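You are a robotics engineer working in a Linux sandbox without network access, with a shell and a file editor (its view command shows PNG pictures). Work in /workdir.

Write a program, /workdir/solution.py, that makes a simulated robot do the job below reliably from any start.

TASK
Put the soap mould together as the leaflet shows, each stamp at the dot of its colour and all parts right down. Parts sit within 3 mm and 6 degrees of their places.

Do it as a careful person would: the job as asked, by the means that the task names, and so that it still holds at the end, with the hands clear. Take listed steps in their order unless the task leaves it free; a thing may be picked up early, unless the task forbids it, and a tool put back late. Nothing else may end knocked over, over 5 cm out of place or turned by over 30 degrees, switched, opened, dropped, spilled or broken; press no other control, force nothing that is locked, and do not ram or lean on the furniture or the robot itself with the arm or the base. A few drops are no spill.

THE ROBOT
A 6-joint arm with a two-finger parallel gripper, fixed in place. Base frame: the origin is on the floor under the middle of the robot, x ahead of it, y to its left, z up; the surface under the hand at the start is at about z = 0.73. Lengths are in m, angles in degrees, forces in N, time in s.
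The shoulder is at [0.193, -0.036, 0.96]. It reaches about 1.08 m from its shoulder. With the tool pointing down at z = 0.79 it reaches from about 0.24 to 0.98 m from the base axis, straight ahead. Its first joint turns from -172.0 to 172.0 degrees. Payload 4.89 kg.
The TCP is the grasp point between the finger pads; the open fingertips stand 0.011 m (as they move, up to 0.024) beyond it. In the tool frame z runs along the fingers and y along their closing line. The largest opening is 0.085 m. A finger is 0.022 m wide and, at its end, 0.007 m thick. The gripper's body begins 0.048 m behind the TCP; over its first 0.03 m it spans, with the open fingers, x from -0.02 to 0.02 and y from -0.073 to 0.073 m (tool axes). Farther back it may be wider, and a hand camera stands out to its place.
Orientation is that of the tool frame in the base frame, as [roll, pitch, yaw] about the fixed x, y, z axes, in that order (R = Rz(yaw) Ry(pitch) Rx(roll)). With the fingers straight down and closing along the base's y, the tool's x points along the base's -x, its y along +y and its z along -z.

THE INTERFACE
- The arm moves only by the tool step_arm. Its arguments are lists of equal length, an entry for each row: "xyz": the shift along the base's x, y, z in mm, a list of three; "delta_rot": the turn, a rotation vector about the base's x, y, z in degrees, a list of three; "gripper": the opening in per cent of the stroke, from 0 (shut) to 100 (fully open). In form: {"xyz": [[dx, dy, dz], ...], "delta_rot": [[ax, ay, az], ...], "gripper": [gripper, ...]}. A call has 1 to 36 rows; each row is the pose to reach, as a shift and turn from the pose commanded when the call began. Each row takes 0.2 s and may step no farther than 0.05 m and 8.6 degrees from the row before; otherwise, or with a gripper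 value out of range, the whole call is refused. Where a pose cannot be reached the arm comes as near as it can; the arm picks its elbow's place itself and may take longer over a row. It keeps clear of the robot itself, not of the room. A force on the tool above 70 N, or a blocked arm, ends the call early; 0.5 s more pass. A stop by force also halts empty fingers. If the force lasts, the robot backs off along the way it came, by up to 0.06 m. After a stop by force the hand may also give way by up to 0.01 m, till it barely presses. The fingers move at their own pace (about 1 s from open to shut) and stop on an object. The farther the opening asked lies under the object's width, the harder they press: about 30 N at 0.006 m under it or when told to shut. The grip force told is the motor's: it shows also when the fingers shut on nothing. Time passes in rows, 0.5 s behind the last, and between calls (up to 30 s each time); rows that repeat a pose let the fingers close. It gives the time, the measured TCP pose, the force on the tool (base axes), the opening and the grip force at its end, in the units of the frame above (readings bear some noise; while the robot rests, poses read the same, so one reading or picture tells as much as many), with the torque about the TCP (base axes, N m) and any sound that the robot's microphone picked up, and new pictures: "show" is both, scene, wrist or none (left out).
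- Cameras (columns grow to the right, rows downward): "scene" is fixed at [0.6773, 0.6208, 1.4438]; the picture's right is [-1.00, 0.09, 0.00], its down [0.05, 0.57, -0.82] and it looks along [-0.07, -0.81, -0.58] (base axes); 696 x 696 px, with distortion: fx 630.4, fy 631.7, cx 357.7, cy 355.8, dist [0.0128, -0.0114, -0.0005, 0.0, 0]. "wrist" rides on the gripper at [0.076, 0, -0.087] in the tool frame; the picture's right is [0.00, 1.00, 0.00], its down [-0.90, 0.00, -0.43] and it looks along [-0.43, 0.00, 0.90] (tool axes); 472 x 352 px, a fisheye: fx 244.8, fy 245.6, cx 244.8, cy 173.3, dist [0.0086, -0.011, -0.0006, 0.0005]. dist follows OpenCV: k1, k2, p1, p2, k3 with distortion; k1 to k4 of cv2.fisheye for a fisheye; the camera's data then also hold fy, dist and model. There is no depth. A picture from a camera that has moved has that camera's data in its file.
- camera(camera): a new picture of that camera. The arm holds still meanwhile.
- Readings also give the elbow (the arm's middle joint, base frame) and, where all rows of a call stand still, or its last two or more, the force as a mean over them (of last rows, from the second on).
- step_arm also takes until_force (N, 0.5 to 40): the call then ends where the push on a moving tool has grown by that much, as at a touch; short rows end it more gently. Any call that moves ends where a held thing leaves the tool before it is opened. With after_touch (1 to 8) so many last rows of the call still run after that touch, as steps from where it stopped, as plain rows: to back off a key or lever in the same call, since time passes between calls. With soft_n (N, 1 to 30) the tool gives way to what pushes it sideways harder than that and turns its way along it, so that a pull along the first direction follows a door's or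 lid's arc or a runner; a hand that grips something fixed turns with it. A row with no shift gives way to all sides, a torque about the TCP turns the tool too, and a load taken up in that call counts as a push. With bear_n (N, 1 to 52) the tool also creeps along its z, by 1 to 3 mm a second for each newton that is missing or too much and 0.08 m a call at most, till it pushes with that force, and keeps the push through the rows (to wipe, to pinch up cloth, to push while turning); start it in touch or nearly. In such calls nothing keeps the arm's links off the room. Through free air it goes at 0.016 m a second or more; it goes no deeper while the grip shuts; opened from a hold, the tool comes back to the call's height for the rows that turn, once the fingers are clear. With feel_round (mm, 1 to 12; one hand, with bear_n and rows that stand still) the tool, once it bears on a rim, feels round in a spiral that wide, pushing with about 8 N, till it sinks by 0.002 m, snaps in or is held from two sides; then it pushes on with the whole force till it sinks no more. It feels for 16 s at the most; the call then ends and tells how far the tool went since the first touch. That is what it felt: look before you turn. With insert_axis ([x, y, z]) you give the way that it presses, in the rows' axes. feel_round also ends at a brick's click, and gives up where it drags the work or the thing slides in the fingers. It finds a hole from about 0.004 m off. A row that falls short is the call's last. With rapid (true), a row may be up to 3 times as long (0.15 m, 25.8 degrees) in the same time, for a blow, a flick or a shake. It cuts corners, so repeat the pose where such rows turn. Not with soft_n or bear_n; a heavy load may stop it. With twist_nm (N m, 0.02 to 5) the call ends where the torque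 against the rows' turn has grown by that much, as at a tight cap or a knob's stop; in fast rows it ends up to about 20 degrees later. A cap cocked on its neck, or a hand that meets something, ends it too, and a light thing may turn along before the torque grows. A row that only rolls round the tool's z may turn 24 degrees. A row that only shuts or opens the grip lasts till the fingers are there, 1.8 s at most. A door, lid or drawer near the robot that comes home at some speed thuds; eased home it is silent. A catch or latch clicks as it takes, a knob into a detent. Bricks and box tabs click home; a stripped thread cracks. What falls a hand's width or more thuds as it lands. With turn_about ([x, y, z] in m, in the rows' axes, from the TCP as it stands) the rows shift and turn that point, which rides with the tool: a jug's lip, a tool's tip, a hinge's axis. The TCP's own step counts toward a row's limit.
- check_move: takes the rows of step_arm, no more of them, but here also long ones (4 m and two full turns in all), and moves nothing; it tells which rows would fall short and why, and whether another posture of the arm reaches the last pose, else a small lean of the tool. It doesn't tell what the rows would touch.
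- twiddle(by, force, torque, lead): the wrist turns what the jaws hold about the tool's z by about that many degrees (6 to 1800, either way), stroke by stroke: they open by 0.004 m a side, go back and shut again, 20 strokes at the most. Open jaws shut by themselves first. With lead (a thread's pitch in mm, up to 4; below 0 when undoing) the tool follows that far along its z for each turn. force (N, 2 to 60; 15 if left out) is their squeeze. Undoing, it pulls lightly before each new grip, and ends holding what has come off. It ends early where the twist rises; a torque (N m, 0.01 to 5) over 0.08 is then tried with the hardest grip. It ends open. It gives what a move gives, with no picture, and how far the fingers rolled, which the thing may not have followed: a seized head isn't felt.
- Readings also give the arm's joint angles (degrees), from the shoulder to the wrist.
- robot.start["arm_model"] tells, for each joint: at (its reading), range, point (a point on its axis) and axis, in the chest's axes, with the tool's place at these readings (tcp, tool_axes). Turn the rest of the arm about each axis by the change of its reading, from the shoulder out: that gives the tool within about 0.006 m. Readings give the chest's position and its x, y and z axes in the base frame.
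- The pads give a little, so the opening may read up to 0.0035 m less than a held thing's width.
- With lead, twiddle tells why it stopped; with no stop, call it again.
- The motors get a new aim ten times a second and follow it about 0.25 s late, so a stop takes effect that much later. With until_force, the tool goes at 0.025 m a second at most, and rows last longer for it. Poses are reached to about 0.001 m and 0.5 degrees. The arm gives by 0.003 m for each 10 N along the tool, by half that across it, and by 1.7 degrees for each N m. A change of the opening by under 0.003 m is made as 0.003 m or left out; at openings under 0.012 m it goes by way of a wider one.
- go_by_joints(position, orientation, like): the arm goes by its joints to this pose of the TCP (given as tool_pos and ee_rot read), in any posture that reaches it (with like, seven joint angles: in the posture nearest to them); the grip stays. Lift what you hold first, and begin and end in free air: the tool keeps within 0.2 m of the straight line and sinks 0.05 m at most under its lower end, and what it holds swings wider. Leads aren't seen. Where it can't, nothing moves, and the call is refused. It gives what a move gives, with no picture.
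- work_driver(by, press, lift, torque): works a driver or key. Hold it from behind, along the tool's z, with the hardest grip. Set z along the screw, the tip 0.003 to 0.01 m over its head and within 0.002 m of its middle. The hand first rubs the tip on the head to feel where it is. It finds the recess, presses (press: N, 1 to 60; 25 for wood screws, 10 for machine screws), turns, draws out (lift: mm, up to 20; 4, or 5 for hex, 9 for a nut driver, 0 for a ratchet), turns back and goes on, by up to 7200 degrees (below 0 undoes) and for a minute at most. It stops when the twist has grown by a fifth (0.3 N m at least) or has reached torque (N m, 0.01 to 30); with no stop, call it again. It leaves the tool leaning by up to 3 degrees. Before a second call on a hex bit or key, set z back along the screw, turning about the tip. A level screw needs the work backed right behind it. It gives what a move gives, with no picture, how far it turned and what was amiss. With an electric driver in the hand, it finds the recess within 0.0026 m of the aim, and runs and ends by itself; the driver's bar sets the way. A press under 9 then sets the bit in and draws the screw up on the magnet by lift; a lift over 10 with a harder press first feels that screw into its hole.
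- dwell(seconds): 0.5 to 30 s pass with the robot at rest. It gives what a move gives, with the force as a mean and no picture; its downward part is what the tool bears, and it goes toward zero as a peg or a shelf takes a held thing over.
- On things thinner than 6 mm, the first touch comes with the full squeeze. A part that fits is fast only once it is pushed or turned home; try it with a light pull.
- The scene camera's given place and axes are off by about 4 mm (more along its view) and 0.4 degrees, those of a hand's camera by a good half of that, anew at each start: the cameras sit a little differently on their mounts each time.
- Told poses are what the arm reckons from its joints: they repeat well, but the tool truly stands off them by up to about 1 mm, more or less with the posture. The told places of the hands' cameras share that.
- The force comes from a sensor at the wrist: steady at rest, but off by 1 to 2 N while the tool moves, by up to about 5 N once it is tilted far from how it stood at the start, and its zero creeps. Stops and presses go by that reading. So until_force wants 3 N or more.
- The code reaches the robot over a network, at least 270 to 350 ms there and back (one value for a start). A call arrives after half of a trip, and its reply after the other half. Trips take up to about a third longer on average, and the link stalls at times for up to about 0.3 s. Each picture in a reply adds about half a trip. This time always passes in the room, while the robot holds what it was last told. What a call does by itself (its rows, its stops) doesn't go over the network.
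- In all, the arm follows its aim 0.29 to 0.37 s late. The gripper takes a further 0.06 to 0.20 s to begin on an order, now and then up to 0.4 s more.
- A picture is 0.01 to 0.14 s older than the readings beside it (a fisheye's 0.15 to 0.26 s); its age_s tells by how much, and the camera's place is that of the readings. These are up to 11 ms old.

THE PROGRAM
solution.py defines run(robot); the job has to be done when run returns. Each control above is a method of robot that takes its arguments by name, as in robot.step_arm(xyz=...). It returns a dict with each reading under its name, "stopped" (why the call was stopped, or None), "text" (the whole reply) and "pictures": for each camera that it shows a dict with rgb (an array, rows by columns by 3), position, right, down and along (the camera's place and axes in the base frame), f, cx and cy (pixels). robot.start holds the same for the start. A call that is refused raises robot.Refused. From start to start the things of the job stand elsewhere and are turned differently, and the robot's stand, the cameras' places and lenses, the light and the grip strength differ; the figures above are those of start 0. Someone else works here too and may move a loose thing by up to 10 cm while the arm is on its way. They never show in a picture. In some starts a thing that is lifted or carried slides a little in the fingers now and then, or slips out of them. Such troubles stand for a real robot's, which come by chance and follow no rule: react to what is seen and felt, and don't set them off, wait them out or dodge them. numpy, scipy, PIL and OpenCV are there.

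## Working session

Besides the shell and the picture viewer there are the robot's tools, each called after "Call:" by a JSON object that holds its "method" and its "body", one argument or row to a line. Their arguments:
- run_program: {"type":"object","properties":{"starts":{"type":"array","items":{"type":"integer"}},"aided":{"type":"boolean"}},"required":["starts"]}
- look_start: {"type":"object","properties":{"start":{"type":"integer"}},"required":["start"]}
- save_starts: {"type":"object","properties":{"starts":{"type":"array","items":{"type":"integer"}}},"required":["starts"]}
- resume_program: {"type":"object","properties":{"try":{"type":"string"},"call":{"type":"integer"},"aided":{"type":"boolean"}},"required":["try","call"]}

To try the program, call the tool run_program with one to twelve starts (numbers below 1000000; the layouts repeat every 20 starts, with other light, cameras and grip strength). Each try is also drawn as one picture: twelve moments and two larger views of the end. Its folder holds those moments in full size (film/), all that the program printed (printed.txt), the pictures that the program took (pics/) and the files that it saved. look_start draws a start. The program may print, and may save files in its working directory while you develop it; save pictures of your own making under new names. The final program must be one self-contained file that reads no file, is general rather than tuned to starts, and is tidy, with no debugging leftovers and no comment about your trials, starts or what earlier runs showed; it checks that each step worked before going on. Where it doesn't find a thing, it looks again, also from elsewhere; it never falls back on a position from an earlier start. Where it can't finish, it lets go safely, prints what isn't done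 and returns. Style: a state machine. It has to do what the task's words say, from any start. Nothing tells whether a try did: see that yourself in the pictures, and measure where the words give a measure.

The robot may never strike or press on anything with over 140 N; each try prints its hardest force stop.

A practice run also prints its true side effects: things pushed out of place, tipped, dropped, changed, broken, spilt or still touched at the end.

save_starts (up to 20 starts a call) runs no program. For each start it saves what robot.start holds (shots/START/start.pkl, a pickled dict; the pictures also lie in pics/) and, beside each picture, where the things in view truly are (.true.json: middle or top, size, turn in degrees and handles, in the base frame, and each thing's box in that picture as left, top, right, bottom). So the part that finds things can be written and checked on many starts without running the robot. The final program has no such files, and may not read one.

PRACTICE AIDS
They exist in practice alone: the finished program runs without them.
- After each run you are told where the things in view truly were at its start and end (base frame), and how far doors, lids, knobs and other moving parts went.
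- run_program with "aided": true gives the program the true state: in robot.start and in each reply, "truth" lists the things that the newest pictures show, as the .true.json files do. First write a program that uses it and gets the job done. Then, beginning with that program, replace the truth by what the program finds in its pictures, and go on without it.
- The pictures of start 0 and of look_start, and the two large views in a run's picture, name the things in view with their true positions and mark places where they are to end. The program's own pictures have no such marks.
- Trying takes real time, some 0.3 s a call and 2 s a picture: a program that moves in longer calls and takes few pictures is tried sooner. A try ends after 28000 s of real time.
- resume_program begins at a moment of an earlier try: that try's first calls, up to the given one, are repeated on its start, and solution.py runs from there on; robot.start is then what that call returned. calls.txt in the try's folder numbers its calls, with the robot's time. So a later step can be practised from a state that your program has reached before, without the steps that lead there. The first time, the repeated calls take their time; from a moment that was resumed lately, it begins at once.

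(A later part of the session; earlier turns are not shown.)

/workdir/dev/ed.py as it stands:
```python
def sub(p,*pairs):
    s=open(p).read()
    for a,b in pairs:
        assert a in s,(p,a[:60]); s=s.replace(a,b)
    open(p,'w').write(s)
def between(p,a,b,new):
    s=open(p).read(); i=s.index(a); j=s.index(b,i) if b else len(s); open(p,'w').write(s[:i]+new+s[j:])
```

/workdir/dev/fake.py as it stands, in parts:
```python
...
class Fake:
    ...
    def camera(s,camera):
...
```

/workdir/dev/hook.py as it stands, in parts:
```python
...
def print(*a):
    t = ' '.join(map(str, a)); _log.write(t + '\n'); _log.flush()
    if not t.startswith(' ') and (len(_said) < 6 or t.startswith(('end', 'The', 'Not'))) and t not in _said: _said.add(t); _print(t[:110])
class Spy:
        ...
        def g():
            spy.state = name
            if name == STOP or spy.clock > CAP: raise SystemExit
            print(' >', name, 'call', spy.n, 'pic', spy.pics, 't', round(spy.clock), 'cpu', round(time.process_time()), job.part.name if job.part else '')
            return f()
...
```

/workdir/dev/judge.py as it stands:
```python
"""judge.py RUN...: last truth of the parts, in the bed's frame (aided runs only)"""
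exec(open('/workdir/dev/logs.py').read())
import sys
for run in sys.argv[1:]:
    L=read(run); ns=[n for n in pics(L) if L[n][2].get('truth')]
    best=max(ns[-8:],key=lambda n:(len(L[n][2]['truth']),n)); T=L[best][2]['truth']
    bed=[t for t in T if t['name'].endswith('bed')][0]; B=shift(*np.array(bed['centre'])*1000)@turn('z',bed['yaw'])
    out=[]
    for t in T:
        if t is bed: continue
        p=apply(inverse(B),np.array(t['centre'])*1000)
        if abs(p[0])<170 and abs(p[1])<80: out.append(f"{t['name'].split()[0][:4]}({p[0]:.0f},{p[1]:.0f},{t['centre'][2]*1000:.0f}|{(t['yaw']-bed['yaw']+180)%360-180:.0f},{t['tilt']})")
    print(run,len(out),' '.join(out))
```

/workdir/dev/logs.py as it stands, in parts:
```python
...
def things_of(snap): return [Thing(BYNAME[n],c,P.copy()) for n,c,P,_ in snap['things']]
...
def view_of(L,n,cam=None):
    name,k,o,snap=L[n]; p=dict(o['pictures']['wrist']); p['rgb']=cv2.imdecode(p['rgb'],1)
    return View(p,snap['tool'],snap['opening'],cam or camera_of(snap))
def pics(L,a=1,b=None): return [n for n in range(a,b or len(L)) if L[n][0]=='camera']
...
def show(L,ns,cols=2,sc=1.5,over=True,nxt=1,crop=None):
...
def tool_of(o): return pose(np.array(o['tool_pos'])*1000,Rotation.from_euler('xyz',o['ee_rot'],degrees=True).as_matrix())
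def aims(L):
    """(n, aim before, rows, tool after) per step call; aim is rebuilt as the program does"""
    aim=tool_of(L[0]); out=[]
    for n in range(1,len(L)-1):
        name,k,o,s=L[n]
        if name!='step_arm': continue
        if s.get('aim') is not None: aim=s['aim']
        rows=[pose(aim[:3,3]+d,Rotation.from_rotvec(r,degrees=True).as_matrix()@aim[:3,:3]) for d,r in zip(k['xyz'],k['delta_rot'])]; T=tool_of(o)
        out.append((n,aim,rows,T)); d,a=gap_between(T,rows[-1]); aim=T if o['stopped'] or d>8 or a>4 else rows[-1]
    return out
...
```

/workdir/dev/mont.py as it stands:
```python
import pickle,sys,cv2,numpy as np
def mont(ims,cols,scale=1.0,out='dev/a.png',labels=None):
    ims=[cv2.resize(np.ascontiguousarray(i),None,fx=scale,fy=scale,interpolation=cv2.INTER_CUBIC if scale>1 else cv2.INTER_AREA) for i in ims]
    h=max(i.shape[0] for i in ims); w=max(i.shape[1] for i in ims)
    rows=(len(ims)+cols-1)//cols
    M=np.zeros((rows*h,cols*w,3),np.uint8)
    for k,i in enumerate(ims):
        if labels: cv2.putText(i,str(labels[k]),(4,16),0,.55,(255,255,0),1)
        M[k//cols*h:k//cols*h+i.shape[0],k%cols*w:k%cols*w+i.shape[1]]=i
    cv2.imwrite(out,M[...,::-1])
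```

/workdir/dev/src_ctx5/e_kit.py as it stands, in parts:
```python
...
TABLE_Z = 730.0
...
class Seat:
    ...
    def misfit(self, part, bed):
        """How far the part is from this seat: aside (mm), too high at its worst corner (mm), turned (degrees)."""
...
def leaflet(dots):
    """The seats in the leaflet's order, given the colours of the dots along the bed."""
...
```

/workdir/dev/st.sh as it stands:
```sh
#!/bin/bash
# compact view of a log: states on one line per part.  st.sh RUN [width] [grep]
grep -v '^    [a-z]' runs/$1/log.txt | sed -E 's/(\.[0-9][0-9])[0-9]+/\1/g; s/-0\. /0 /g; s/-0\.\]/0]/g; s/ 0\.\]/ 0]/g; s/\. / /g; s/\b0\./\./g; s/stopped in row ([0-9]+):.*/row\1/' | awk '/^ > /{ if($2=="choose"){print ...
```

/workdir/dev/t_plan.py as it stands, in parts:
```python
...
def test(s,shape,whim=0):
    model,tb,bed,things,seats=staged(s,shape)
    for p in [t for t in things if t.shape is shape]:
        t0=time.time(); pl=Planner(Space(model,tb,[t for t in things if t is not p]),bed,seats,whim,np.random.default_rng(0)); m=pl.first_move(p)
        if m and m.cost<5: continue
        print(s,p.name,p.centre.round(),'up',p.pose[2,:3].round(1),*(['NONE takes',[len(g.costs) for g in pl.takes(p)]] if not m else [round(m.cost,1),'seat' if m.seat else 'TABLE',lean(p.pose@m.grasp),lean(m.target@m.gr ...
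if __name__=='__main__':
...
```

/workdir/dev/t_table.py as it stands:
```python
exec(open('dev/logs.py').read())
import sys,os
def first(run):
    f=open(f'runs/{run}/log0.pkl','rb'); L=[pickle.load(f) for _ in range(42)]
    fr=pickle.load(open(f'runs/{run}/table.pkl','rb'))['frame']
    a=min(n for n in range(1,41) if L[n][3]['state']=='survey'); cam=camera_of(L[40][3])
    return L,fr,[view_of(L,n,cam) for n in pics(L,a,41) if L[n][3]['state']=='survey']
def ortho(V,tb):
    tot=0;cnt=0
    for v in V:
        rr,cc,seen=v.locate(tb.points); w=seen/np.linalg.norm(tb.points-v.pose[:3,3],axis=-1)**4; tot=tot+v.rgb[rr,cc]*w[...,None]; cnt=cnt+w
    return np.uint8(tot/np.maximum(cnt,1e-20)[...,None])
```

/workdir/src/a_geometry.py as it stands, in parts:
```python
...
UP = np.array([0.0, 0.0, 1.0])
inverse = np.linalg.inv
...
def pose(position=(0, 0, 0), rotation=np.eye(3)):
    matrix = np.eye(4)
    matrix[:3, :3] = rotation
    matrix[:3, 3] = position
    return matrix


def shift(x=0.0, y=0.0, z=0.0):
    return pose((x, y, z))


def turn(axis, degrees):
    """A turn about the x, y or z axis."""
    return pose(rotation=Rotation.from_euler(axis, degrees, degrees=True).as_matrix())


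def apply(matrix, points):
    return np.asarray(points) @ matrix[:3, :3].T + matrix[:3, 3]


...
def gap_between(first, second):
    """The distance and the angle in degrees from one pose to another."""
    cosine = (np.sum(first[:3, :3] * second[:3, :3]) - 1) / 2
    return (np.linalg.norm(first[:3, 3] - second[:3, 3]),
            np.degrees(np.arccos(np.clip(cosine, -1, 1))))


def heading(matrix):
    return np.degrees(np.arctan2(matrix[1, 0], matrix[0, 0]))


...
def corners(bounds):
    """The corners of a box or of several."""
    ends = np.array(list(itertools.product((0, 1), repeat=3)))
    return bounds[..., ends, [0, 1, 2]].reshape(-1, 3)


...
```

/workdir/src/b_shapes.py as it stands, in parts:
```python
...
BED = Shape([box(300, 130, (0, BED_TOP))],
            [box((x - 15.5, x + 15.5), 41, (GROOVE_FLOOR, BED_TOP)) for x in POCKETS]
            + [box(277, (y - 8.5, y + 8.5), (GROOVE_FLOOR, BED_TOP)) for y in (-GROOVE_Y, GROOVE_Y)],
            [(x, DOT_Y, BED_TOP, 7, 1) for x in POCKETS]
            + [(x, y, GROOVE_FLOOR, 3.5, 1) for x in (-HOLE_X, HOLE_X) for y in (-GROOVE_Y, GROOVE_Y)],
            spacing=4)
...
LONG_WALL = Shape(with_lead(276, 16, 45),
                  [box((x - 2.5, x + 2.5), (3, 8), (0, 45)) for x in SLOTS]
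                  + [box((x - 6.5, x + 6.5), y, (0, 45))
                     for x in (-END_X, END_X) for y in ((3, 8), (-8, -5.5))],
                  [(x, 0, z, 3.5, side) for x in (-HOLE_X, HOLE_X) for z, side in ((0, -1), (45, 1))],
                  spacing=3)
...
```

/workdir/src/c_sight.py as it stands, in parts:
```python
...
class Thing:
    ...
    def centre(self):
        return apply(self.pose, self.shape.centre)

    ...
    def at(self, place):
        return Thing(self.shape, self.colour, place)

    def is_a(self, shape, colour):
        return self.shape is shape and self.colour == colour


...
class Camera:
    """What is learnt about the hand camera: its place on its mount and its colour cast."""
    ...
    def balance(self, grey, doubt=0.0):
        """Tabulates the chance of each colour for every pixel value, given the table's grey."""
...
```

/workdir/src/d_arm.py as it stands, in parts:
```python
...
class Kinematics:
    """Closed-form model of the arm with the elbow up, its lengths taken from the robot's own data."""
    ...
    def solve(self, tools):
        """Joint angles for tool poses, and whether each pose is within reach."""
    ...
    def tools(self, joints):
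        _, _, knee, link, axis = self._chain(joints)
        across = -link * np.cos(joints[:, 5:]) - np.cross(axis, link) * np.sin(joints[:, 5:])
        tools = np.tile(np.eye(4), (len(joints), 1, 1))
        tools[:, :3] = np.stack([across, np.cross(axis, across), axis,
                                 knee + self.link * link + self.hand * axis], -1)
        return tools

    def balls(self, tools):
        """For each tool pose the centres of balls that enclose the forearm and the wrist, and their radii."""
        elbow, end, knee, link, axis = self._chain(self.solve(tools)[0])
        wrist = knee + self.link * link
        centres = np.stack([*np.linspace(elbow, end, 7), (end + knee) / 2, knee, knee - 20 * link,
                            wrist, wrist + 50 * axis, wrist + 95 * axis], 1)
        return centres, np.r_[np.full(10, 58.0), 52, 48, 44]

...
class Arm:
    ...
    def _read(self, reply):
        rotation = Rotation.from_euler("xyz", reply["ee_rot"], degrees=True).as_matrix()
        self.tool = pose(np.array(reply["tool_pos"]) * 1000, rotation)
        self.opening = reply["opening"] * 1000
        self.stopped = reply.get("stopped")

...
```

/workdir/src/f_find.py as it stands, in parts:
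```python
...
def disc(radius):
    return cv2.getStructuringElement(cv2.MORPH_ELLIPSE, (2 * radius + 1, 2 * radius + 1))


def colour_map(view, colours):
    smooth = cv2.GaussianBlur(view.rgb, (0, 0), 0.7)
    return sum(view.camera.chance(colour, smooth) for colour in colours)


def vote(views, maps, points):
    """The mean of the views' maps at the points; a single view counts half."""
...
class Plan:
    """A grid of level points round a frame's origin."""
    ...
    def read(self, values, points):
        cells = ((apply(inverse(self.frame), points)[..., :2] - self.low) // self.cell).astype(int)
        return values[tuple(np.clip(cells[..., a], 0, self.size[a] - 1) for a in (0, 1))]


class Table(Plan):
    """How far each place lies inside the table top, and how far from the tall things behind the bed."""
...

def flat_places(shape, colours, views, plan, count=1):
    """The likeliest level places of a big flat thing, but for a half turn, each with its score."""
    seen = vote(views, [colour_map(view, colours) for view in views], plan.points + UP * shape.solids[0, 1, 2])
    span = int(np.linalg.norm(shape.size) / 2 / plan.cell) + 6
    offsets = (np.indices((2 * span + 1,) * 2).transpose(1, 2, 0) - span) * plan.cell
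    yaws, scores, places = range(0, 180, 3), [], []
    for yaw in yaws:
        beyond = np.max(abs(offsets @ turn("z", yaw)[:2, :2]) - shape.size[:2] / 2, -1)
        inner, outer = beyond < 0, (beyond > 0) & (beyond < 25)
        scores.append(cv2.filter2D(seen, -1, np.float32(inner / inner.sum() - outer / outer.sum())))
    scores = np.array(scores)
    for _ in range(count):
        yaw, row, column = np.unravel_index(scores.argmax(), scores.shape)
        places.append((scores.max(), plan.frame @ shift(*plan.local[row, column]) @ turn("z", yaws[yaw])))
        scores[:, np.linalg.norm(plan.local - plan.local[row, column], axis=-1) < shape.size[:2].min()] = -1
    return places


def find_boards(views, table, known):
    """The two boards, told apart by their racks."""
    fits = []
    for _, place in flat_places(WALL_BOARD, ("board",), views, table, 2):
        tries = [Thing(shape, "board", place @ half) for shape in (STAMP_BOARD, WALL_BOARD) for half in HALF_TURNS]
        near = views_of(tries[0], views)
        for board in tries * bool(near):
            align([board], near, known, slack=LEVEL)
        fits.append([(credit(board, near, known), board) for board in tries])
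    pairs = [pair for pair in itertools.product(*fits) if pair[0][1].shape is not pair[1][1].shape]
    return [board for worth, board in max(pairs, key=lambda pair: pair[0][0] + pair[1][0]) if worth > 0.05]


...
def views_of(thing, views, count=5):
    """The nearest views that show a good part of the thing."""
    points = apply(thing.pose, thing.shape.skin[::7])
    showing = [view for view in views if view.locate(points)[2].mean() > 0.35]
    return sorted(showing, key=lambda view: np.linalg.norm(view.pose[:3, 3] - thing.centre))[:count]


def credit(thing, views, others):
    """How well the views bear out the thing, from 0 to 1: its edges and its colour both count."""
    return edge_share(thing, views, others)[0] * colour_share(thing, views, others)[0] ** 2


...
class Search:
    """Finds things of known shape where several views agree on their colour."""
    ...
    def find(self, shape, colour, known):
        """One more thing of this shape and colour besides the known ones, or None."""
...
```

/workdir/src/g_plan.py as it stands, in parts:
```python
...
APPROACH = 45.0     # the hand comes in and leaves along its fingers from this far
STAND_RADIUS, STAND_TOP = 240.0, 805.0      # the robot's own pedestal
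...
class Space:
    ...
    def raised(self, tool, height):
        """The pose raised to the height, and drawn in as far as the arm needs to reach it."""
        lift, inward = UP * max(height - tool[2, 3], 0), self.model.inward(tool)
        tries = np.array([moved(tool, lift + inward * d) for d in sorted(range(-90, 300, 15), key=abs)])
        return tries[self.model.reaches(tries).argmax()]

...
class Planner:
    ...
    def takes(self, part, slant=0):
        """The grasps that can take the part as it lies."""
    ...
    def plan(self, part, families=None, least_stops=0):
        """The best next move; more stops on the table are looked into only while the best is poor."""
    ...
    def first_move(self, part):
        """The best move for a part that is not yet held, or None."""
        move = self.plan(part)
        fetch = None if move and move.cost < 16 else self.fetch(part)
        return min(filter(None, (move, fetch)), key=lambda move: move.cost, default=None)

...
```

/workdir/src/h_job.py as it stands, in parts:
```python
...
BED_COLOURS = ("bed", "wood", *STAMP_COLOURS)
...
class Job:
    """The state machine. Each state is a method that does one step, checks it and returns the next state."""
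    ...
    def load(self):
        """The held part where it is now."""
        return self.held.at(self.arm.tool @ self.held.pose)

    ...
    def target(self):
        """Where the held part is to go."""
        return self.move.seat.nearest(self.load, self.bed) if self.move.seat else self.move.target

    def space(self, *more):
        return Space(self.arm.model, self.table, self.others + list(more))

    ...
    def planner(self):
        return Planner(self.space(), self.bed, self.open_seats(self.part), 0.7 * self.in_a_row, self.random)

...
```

View /workdir/dev/a.png

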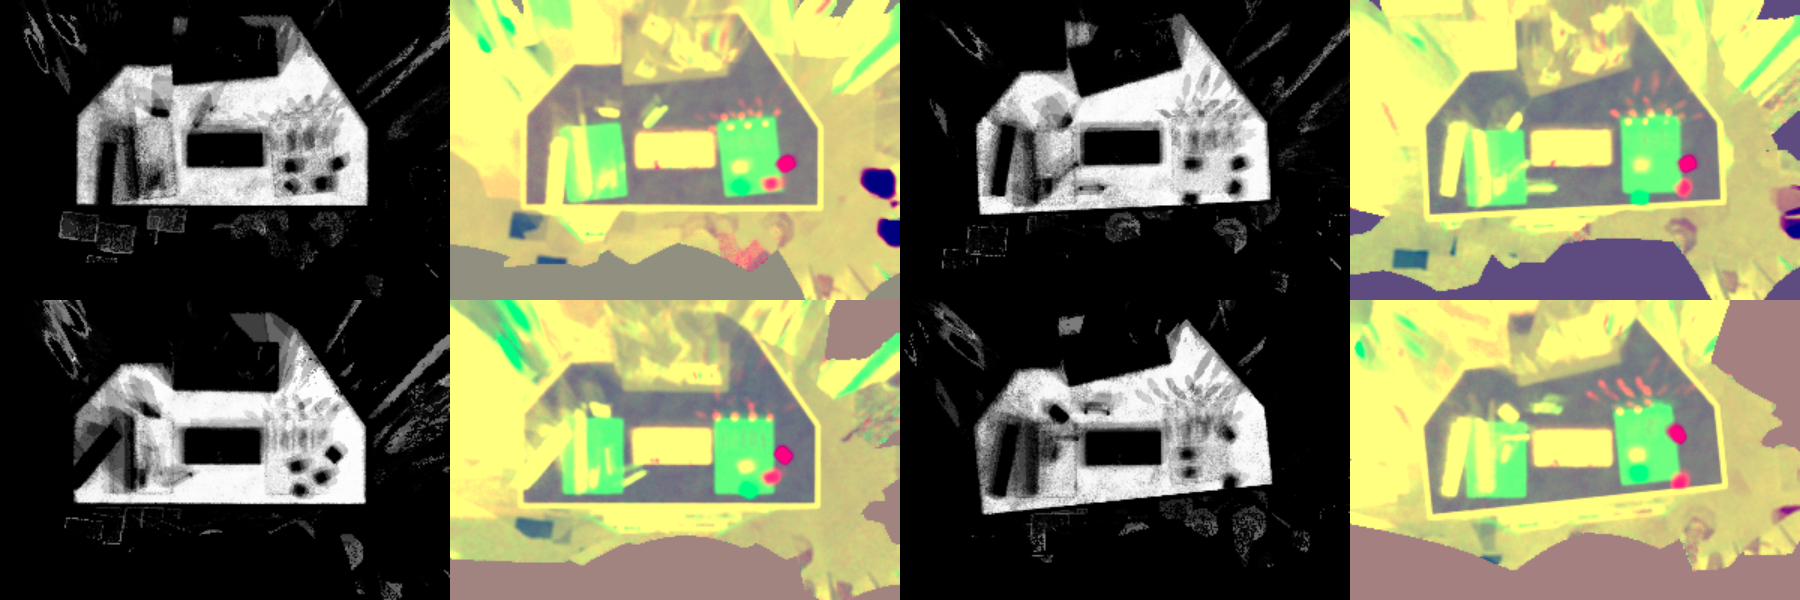

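```bash
cd /workdir && cp -r src dev/src_ctx6 && cat dev/ed.py && cat > /tmp/e.py <<'E'
exec(open('/workdir/dev/ed.py').read())
between('src/f_find.py','        labels, _ = ndimage.label(ndimage.binary_opening(share','        tall = np.logical_or','''        bare = ndimage.binary_opening(share > 0.6, disc(2)) | under_bed
        labels, _ = ndimage.label(ndimage.binary_dilation(bare, disc(9)))
        outline = cv2.convexHull(cv2.findNonZero(np.uint8(bare & (labels == labels[under_bed][0]))))
        top = cv2.fillConvexPoly(np.zeros(bare.shape, np.uint8), outline, 1) > 0
        glimpsed = np.uint8(ndimage.binary_opening(top & (share > 0.25), disc(1)) | under_bed)
        low = ndimage.binary_fill_holes(cv2.morphologyEx(glimpsed, cv2.MORPH_CLOSE, disc(14)))
''')
E
python3 /tmp/e.py; sed -n 38,55p src/f_find.py; cat > /tmp/b.py <<'E'
exec(open('dev/t_table.py').read())
ims=[]
for r in (31,32,33,35,37,38,39,43,46,49):
    L,fr,V=first(f'015_start{r}'); tb=Table(fr,V); pickle.dump(tb.__dict__,open(f'runs/015_start{r}/table2.pkl','wb'))
    im=cv2.resize(ortho(V,tb),None,fx=1.5,fy=1.5)
    cs,_=cv2.findContours(cv2.resize(np.uint8(tb.inside>0),None,fx=1.5,fy=1.5,interpolation=cv2.INTER_NEAREST),cv2.RETR_LIST,cv2.CHAIN_APPROX_NONE); cv2.drawContours(im,cs,-1,(255,0,0),1)
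    ims.append(np.ascontiguousarray(im.transpose(1,0,2)[::-1]))
mont(ims,4)
E
python3 /tmp/b.py
```

```text
def sub(p,*pairs):
    s=open(p).read()
    for a,b in pairs:
        assert a in s,(p,a[:60]); s=s.replace(a,b)
    open(p,'w').write(s)
def between(p,a,b,new):
    s=open(p).read(); i=s.index(a); j=s.index(b,i) if b else len(s); open(p,'w').write(s[:i]+new+s[j:])
class Table(Plan):
    """How far each place lies inside the table top, and how far from the tall things behind the bed."""

    def __init__(self, frame, views):
        super().__init__(frame, 1800, 1200, 6)
        share = vote(views, [colour_map(view, ("table", "board")) for view in views], self.points)
        under_bed = np.all(abs(self.local[..., :2]) < BED.size[:2] / 2 + 12, -1)
        bare = ndimage.binary_opening(share > 0.6, disc(2)) | under_bed
        labels, _ = ndimage.label(ndimage.binary_dilation(bare, disc(9)))
        outline = cv2.convexHull(cv2.findNonZero(np.uint8(bare & (labels == labels[under_bed][0]))))
        top = cv2.fillConvexPoly(np.zeros(bare.shape, np.uint8), outline, 1) > 0
        glimpsed = np.uint8(ndimage.binary_opening(top & (share > 0.25), disc(1)) | under_bed)
        low = ndimage.binary_fill_holes(cv2.morphologyEx(glimpsed, cv2.MORPH_CLOSE, disc(14)))
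        tall = np.logical_or.accumulate(~low & (self.local[..., 1] > 110), 1)
        self.inside = ndimage.distance_transform_edt(top & ~tall) * self.cell
        self.room = ndimage.distance_transform_edt(~tall) * self.cell

    def mask(self, view):
```

View /workdir/dev/a.png

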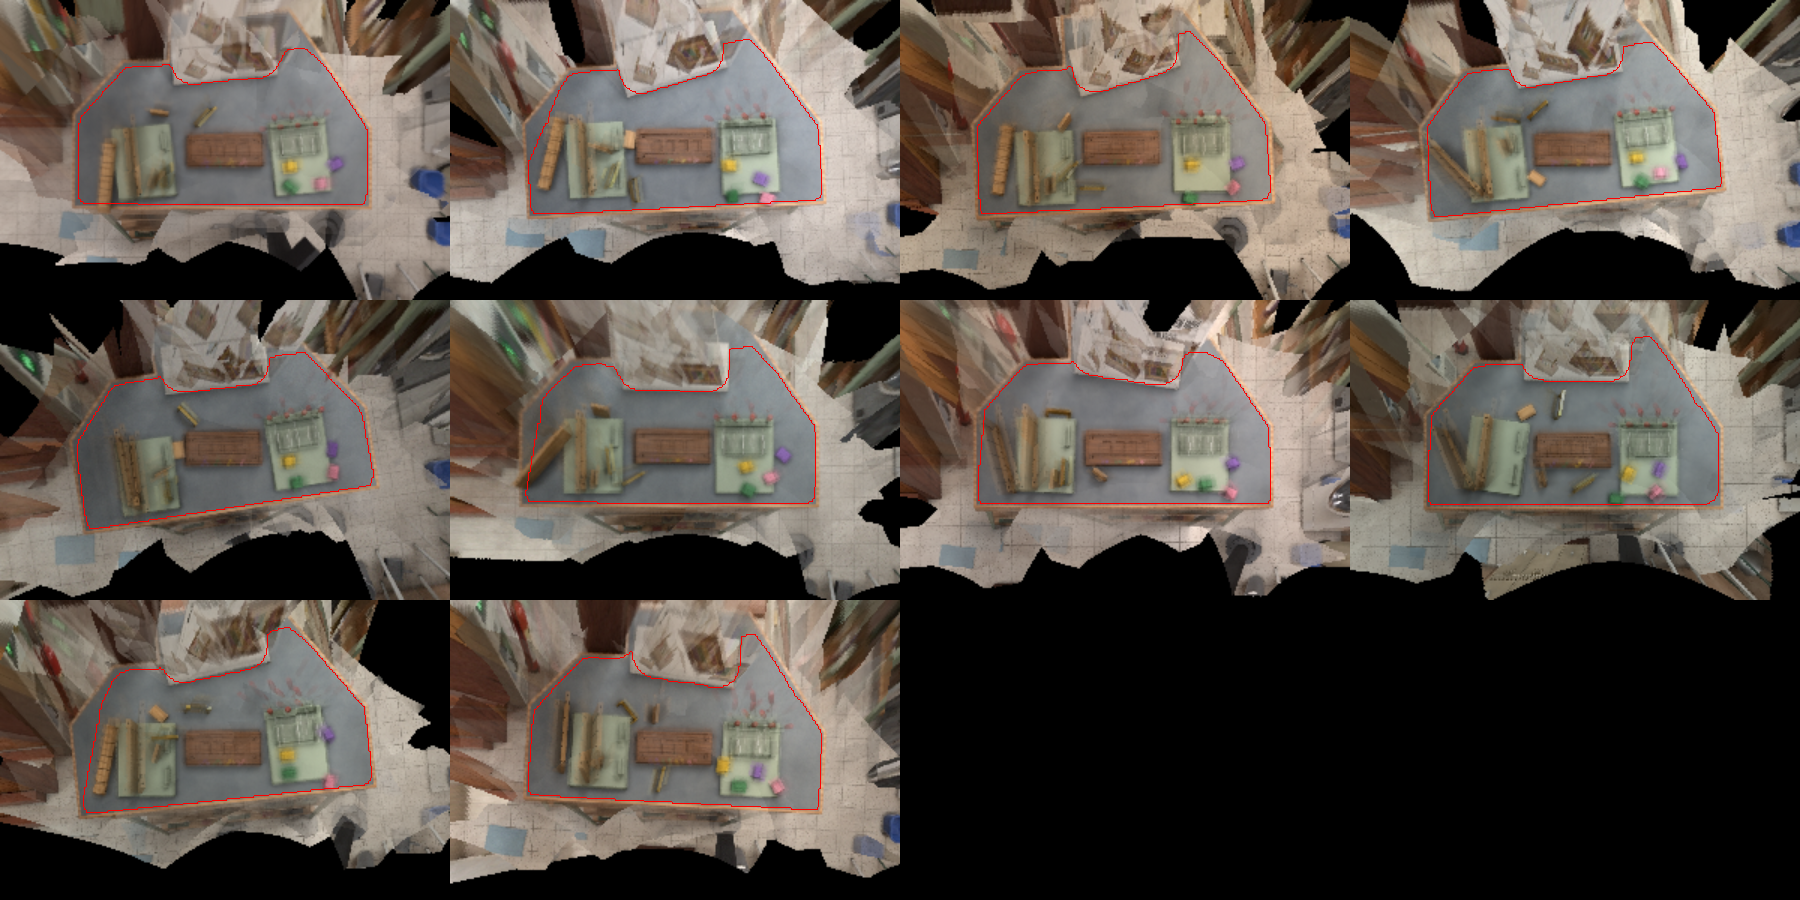

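```bash
cd /workdir && cat > /tmp/e.py <<'E'
exec(open('/workdir/dev/ed.py').read())
between('src/f_find.py','        bare = ndimage.binary_opening(share > 0.6','        tall = np.logical_or','''        plain, glimpsed = (ndimage.binary_opening(share > least, disc(2)) | under_bed for least in (0.6, 0.25))
        near = ndimage.binary_propagation(under_bed, mask=ndimage.binary_dilation(plain, disc(9)))
        bare = np.uint8(ndimage.binary_propagation(plain & near, mask=glimpsed))
        top = cv2.fillConvexPoly(np.zeros_like(bare), cv2.convexHull(cv2.findNonZero(bare)), 1) > 0
        low = ndimage.binary_fill_holes(cv2.morphologyEx(bare, cv2.MORPH_CLOSE, disc(14)))
''')
E
python3 /tmp/e.py; python3 /tmp/b.py
```

```text
(no output)
```

View /workdir/dev/a.png

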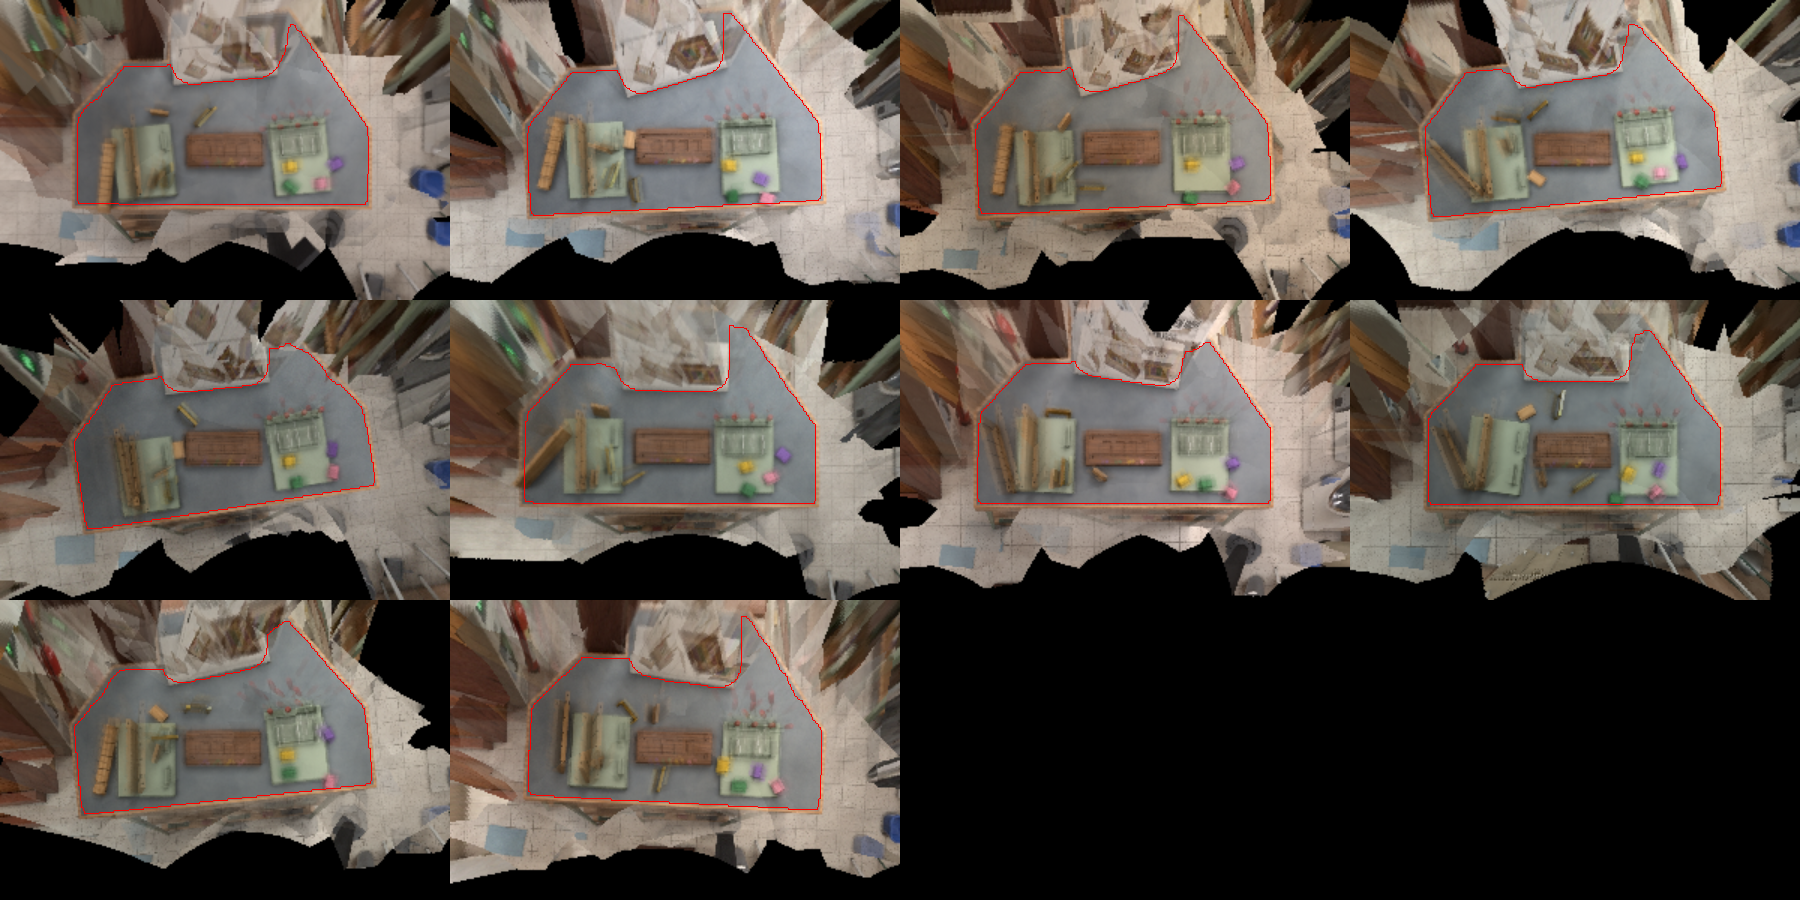

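```bash
cd /workdir && cat > dev/off.py <<'E'
"""job_at(run,call): a Job restored offline from a log"""
exec(open('/workdir/dev/logs.py').read())
import os,time
_logs={}
def log(run):
    if run not in _logs: _logs.clear(); _logs[run]=read(run)
    return _logs[run]
def job_at(run,call):
    L=log(run); snap=L[call+1][3]
    class R: start=L[0]; Refused=RuntimeError
    job=Job(R()); st=[c for c in L[1:call+1] if c[0]=='step_arm'][-1]; job.arm._read(st[2]); job.arm.jaws=st[1]['gripper'][-1]*.85
    job.camera.mount=snap['mount']; job.camera.balance(snap['grey'])
    fn=f'/workdir/runs/{run}/table2.pkl'; fn=fn if os.path.exists(fn) else fn.replace('table2','table')
    job.table=Table.__new__(Table); job.table.__dict__=pickle.load(open(fn,'rb')); job.frame=job.table.frame
    T=things_of(snap); job.bed=T[0]; k=min(i for i,t in enumerate(T) if t.colour=='board')
    job.boards=[t for t in T if t.colour=='board']; job.loose=[t for t in T[k:] if t.colour!='board']
    last=[t for t in L[-2][3]['things'] if t[0]=='stamp']; B=L[-2][3]['things'][0][2]
    job.seats=leaflet([t[1] for t in sorted(last,key=lambda t:(inverse(B)@t[2])[0,3])])
    for t in T[1:k]: min((s for s in job.seats if t.is_a(s.shape,s.colour)),key=lambda s:s.misfit(t,job.bed)[0]).part=t
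    job.part=next((t for t,r in zip(T,snap['things']) if r[3]),None)
    if snap['held'] is not None: job.held=job.part.at(snap['held'])
    return job
def lean(P): return round(np.degrees(np.arccos(np.clip(-P[2,2],-1,1))))
def tell(job,p):
    job.part=p; t0=time.time(); m=job.planner().first_move(p)
    print(p.name,p.centre.round(),'up',p.pose[2,:3].round(1),'yaw',round(heading(p.pose)),*(['NONE takes',[len(g.costs) for g in job.planner().takes(p)]] if not m else [round(m.cost,1),'seat' if m.seat else 'TABLE',lean(p.pose@m.grasp),lean(m.target@m.grasp),'grasp at',m.grasp[:3,3].round(),'w',m.width,'slant',m.slant,'to',m.target[:3,3].round(),m.target[2,:3].round()]),'%.1fs'%(time.time()-t0))
    return m
E
cat dev/lib.py; cat > /tmp/b.py <<'E'
exec(open('dev/off.py').read())
j=job_at('015_start33',231); L=log('015_start33'); V=[view_of(L,n) for n in pics(L,207,232)]
p=Search(V,j.table,j.random).find(LONG_WALL,'wood',j.others); j.loose.append(p); tell(j,p)
j=job_at('015_start46',378); tell(j,j.part)
j=job_at('015_start37',596); tell(j,j.part); print([(t.name,t.centre.round()) for t in j.others if np.linalg.norm(t.centre-j.part.centre)<230])
L=log('015_start37'); show(L,pics(L,589,597)[:2],sc=1.5)
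E
python3 /tmp/b.py; dev/st.sh 015_start31 2000 | grep -o "route[^a-z]*[a-z_]*: no free way" | head; dev/st.sh 015_start46 2000 | grep -o "route[^a-z]*[a-z_]*: no free way" | head -3
```

```text
import sys,glob,pickle,time,os
sys.path.insert(0,'/workdir/dev')
for _f in sorted(glob.glob('/workdir/src/*.py')): exec(compile(open(_f).read(),_f,'exec'))
from mont import mont
np.set_printoptions(suppress=True,precision=2,linewidth=170)
long wall [1032.   49.  738.] up [0. 1. 0.] yaw 122 13.9 TABLE 45 45 grasp at [16. 20. 22.] w 45.0 slant 0 to [ 198. -588.  868.] [1. 0. 0.] 1.0s
long wall [1050.   10.  745.] up [-0.   1.  -0.1] yaw 116 NONE takes [] 2.2s
short wall [ 711. -269.  736.] up [ 1. -0.  0.] yaw 91 NONE takes [] 4.9s
[('mould bed', array([ 568., -379.,  741.])), ('purple stamp', array([ 625., -336.,  754.])), ('green stamp', array([ 587., -364.,  754.])), ('yellow stamp', array([ 549., -393.,  754.])), ('long wall', array([ 589., -408.,  770.])), ('long wall', array([ 546., -350.,  770.])), ('pin', array([ 688., -333.,  775.])), ('pin', array([ 645., -276.,  775.])), ('wall board', array([ 688., -173.,  742.])), ('yoke', array([ 641., -121.,  760.])), ('yoke', array([ 761., -393.,  745.]))]
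route [284.9 -582.2 901.6] [212.15 -548.7 1050.91] 10 18.94 69 0 [] [0 1 2] [-66 49 62 64 132 148 -84 17 83 88 99 142.] inspect: no free way
route [284.9 -582.2 901.6] [251.63 -430.36 961.93] 10 18.94 75 0 [] [0 1 2] [-66 49 62 64 132 148 -90 -2 121 119 76 0] survey: no free way
route [284.9 -582.2 901.6] [345.06 -540.68 959.27] 10 17.58 76 75 [] [0 1 2] [-66 49 62 64 132 148 -80 21 91 104 79 -5.] survey: no free way
route [284.9 -582.2 901.6] [168 -628.9 956.42] 10 18.94 76 0 [] [0 1 2] [-66 49 62 64 132 148 -92 30 77 93 91 -2.] survey: no free way
route [284.9 -582.2 901.6] [168 -513.38 966.9] 10 17.26 75 74 [] [0 1 2] [-66 49 62 64 132 148 -93 2 119 136 89 -3.] survey: no free way
route [284.9 -582.2 901.6] [123.41 -610.29 895.25] 10 18.94 82 0 [] [0 1 2] [-66 49 62 64 132 148 -105 40 72 75 70 -6.] survey: no free way
route [284.9 -582.2 901.6] [238.71 -359.65 968.75] 10 18.94 75 0 [46 50] [0 1 2] [-66 49 62 64 132 148 -83 -10 126 115 90 7.] survey: no free way
route [449.9 -597.2 856.4] [417.77 -624.56 811.88] 10 11.83 88 67 [] [67 68 69] [-60 47 66 98 114 153 -78 47 74 105 68 22.] pick: no free way
route [488.1 -630.8 861.1] [418.97 -624.94 813.05] 10 11.83 88 67 [] [67 68 69] [-58 45 76 128 117 16 -78 47 73 104 68 22.] pick: no free way
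```

View /workdir/dev/a.png

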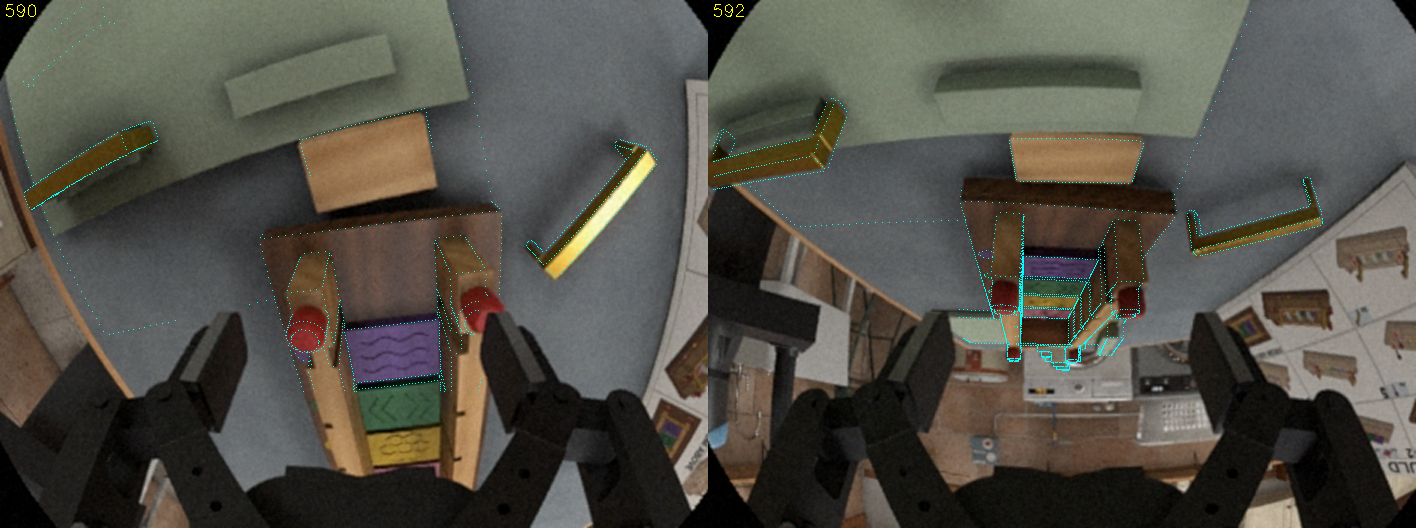

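```bash
cd /workdir && cat > /tmp/e.py <<'E'
exec(open('/workdir/dev/ed.py').read())
sub('src/f_find.py',('''    seen = vote(views, [colour_map(view, colours) for view in views], plan.points + UP * shape.solids[0, 1, 2])
''','''    maps = [(colour_map(view, colours) - colour_map(view, ("table",))) / 2 for view in views]
    seen = vote(views, maps, plan.points + UP * shape.solids[0, 1, 2])
'''))
E
python3 /tmp/e.py; cat > /tmp/b.py <<'E'
exec(open('dev/t_table.py').read())
ims=[]
for r in (31,32,33,35,37,38,39,43,46,49):
    L,fr,V=first(f'015_start{r}'); tb=Table(fr,V); T=things_of(L[40][3]); bed=T[0]
    B=find_boards(V,tb,[bed]); old=[t for t in T if t.colour=='board']
    print(r,[(b.name,round(credit(b,views_of(b,V),[bed]),2),round(credit(o,views_of(o,V),[bed]),2),np.round(gap_between(o.pose,b.pose))) for b in B for o in old if o.shape is b.shape], round(flat_places(BED,BED_COLOURS,[view_of(L,pics(L)[0],Camera())],Plan(turn('z',-45)@shift(700,0,TABLE_Z),900,1200,6))[0][0],2))
    im=cv2.resize(ortho(V,tb),None,fx=1.5,fy=1.5)
    for b in B:
        for s in b.shape.solids:
            q=(apply(inverse(fr)@b.pose,corners(s)[[0,2,6,4]])[:,:2]-tb.low)/6*1.5; cv2.polylines(im,[np.int32(q[:,::-1])],True,(255,0,0))
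    ims.append(np.ascontiguousarray(im.transpose(1,0,2)[::-1][70:250,50:400]))
mont(ims,4)
E
python3 /tmp/b.py
```

```text
31 [('stamp board', np.float64(0.28), np.float64(0.28), array([0., 0.])), ('wall board', np.float64(0.19), np.float64(0.19), array([0., 0.]))] 0.66
32 [('stamp board', np.float64(0.44), np.float64(0.44), array([0., 0.])), ('wall board', np.float64(0.37), np.float64(0.37), array([0., 0.]))] 0.62
33 [('stamp board', np.float64(0.38), np.float64(0.38), array([0., 0.])), ('wall board', np.float64(0.3), np.float64(0.3), array([0., 0.]))] 0.48
35 [('stamp board', np.float64(0.25), np.float64(0.25), array([0., 0.])), ('wall board', np.float64(0.25), np.float64(0.25), array([0., 0.]))] 0.68
37 [('stamp board', np.float64(0.39), np.float64(0.39), array([0., 0.])), ('wall board', np.float64(0.17), np.float64(0.13), array([ 87., 180.]))] 0.68
38 [('stamp board', np.float64(0.37), np.float64(0.37), array([0., 0.])), ('wall board', np.float64(0.28), np.float64(0.28), array([0., 0.]))] 0.65
39 [('stamp board', np.float64(0.42), np.float64(0.42), array([0., 0.])), ('wall board', np.float64(0.31), np.float64(0.31), array([0., 0.]))] 0.59
43 [('stamp board', np.float64(0.43), np.float64(0.42), array([0., 0.])), ('wall board', np.float64(0.39), np.float64(0.39), array([0., 0.]))] 0.62
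46 [('stamp board', np.float64(0.3), np.float64(0.3), array([0., 0.])), ('wall board', np.float64(0.24), np.float64(0.24), array([0., 0.]))] 0.62
49 [('stamp board', np.float64(0.35), np.float64(0.35), array([0., 0.])), ('wall board', np.float64(0.36), np.float64(0.36), array([0., 0.]))] 0.49
```

View /workdir/dev/a.png

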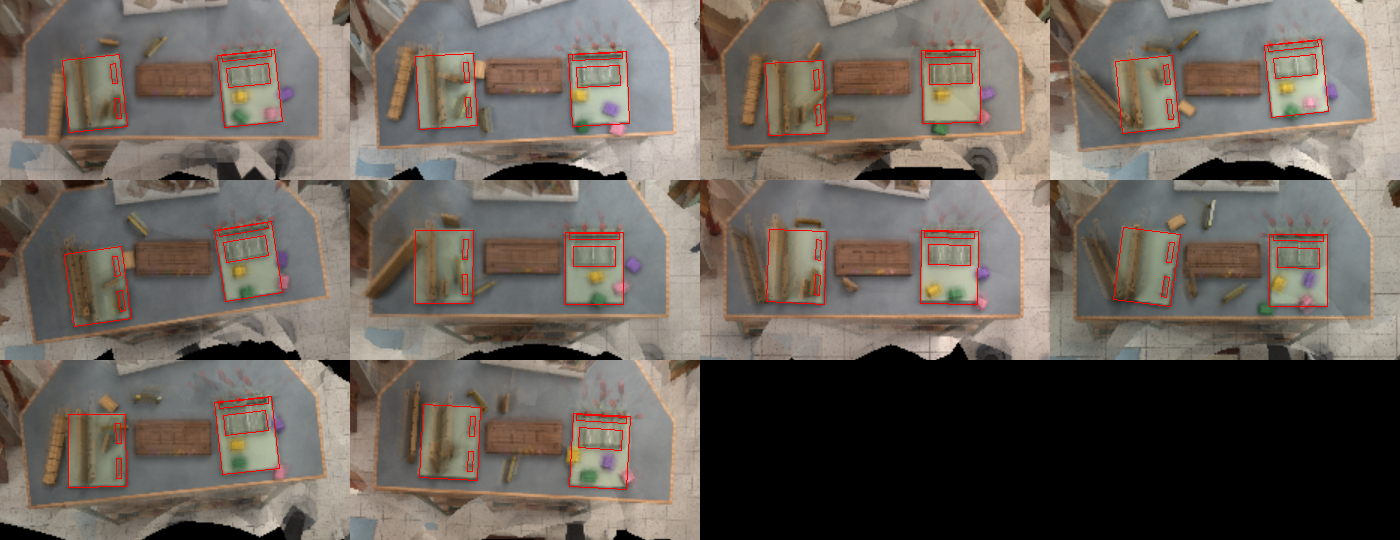

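```bash
cd /workdir && cat > /tmp/e.py <<'E'
exec(open('/workdir/dev/ed.py').read())
sub('src/f_find.py',('''(colour_map(view, colours) - colour_map(view, ("table",))) / 2 for''','''colour_map(view, colours) - colour_map(view, ground) for'''),
('def flat_places(shape, colours, views, plan, count=1):','def flat_places(shape, colours, views, plan, count=1, ground=()):'),
('views, table, 2):','views, table, 2, ground=("table",)):'))
E
python3 /tmp/e.py; cat > /tmp/b.py <<'E'
exec(open('dev/off.py').read())
def why(sp,tools):
    centres,radii=sp.model.balls(tools); above=centres[...,2]-radii
    off=np.maximum(np.linalg.norm(centres[...,:2],axis=2)-radii-STAND_RADIUS,above-STAND_TOP)
    tall=sp.table.read(sp.table.room,centres)-radii-15
    for i in range(len(tools)): print(tools[i,:3,3].round(),'table',(above-TABLE_Z)[i].min().round(),'stand',off[i].min().round(),'tall',tall[i].min().round(),tall[i].argmin(),centres[i,tall[i].argmin()].round(),apply(inverse(sp.table.frame),centres[i,tall[i].argmin()]).round())
j=job_at('015_start39',596); j.table.__dict__=pickle.load(open('runs/015_start39/table.pkl','rb'))
g=L=log('015_start39')[597][3]['move'][0]; pre=j.part.pose@g@shift(z=-APPROACH); sp=j.space(j.part)
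why(sp,np.array([j.part.pose@g,pre,sp.raised(pre,900),sp.raised(pre,950),sp.raised(pre,1050)]))
j=job_at('015_start39',596); sp=j.space(j.part)
why(sp,np.array([j.part.pose@g,pre,sp.raised(pre,900),sp.raised(pre,950),sp.raised(pre,1050)]))
E
python3 /tmp/b.py
```

```text
[ 248. -612.  785.] table 114.0 stand 251.0 tall 19.0 10 [ 368. -734.  956.] [544.  28. 226.]
[ 270. -634.  816.] table 146.0 stand 272.0 tall -10.0 10 [ 390. -756.  987.] [544.  60. 257.]
[ 270. -634.  900.] table 230.0 stand 305.0 tall -10.0 10 [ 390. -756. 1071.] [544.  60. 341.]
[ 270. -634.  950.] table 280.0 stand 330.0 tall -10.0 10 [ 390. -756. 1121.] [544.  60. 391.]
[ 270. -634. 1050.] table 380.0 stand 324.0 tall -10.0 10 [ 390. -756. 1221.] [544.  60. 491.]
[ 248. -612.  785.] table 114.0 stand 251.0 tall 20.0 10 [ 368. -734.  956.] [544.  28. 226.]
[ 270. -634.  816.] table 146.0 stand 272.0 tall -8.0 10 [ 390. -756.  987.] [544.  60. 257.]
[ 270. -634.  900.] table 230.0 stand 305.0 tall -8.0 10 [ 390. -756. 1071.] [544.  60. 341.]
[ 270. -634.  950.] table 280.0 stand 330.0 tall -8.0 10 [ 390. -756. 1121.] [544.  60. 391.]
[ 270. -634. 1050.] table 380.0 stand 324.0 tall -8.0 10 [ 390. -756. 1221.] [544.  60. 491.]
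```

```bash
cd /workdir && cat > /tmp/b.py <<'E'
exec(open('dev/off.py').read())
import sys
for run in sys.argv[1:]:
    L=read(run); m=Kinematics(L[0]); T=np.array([tool_of(c[2]) for c in L[1:-1] if c[0]=='step_arm']); J=np.degrees(m.solve(T)[0])
    centres,radii=m.balls(T); above=centres[...,2]-radii
    off=np.maximum(np.linalg.norm(centres[...,:2],axis=2)-radii-STAND_RADIUS,above-STAND_TOP).min(1)
    sh=(np.linalg.norm(centres[:,6:]-m.base,axis=2)-radii[6:]).min(1)
    print(run,'bend',np.sort(J[:,2])[-3:],'stand',np.sort(off)[:3],'shoulder',np.sort(sh)[:3],'q4',J[:,3].min().round(),J[:,3].max().round())
    if run.endswith('35'):
        t=tool_of(L[417][2])[None]; c,r=m.balls(t); print(c[0].round(),m.base,np.degrees(m.limits).round().T)
E
python3 /tmp/b.py 015_start{35,31,32,33,37} & python3 /tmp/b.py 015_start{38,39,43,46,49}; wait
```

```text
015_start38 bend [131.64 133.71 138.58] stand [157.06 157.57 161.58] shoulder [232.55 264.59 278.  ] q4 53.0 186.0
015_start39 bend [141.83 148.29 148.45] stand [148.45 151.75 155.76] shoulder [166.35 167.43 210.97] q4 62.0 195.0
015_start43 bend [136.6  136.75 143.75] stand [113.71 113.81 127.99] shoulder [198.07 244.64 245.62] q4 41.0 189.0
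015_start46 bend [143.56 143.81 144.22] stand [ 94.15  94.21 111.79] shoulder [194.94 197.65 199.36] q4 63.0 193.0
015_start49 bend [138.59 143.69 144.  ] stand [33.17 33.6  50.22] shoulder [196.43 198.5  232.49] q4 61.0 216.0
015_start35 bend [142.21 146.77 146.81] stand [ 0.91 28.29 28.71] shoulder [177.46 177.73 208.39] q4 30.0 232.0
[[ 227. -272. 1240.]
 [ 222. -264. 1176.]
 [ 217. -256. 1111.]
 [ 212. -248. 1046.]
 [ 207. -240.  982.]
 [ 202. -232.  917.]
 [ 197. -224.  852.]
 [ 255. -189.  852.]
 [ 312. -155.  852.]
 [ 303. -140.  841.]
 [ 355. -225.  908.]
 [ 398. -219.  884.]
 [ 436. -213.  861.]] [ 60.    0.1 960.2] [[-106.  -91.   14.  -62.   25. -171.]
 [ 166.  108.  160.  269.  155.  171.]]
015_start31 bend [144.08 144.28 144.4 ] stand [53.02 54.32 54.56] shoulder [193.75 194.5  195.87] q4 62.0 229.0
015_start32 bend [140.31 140.58 146.34] stand [56.09 56.61 74.47] shoulder [180.67 219.32 221.1 ] q4 62.0 215.0
015_start33 bend [146.62 146.8  148.38] stand [141.58 141.85 150.58] shoulder [166.86 177.54 178.74] q4 64.0 194.0
015_start37 bend [138.02 140.96 141.13] stand [111.18 115.83 115.87] shoulder [215.62 216.73 236.26] q4 52.0 198.0
```

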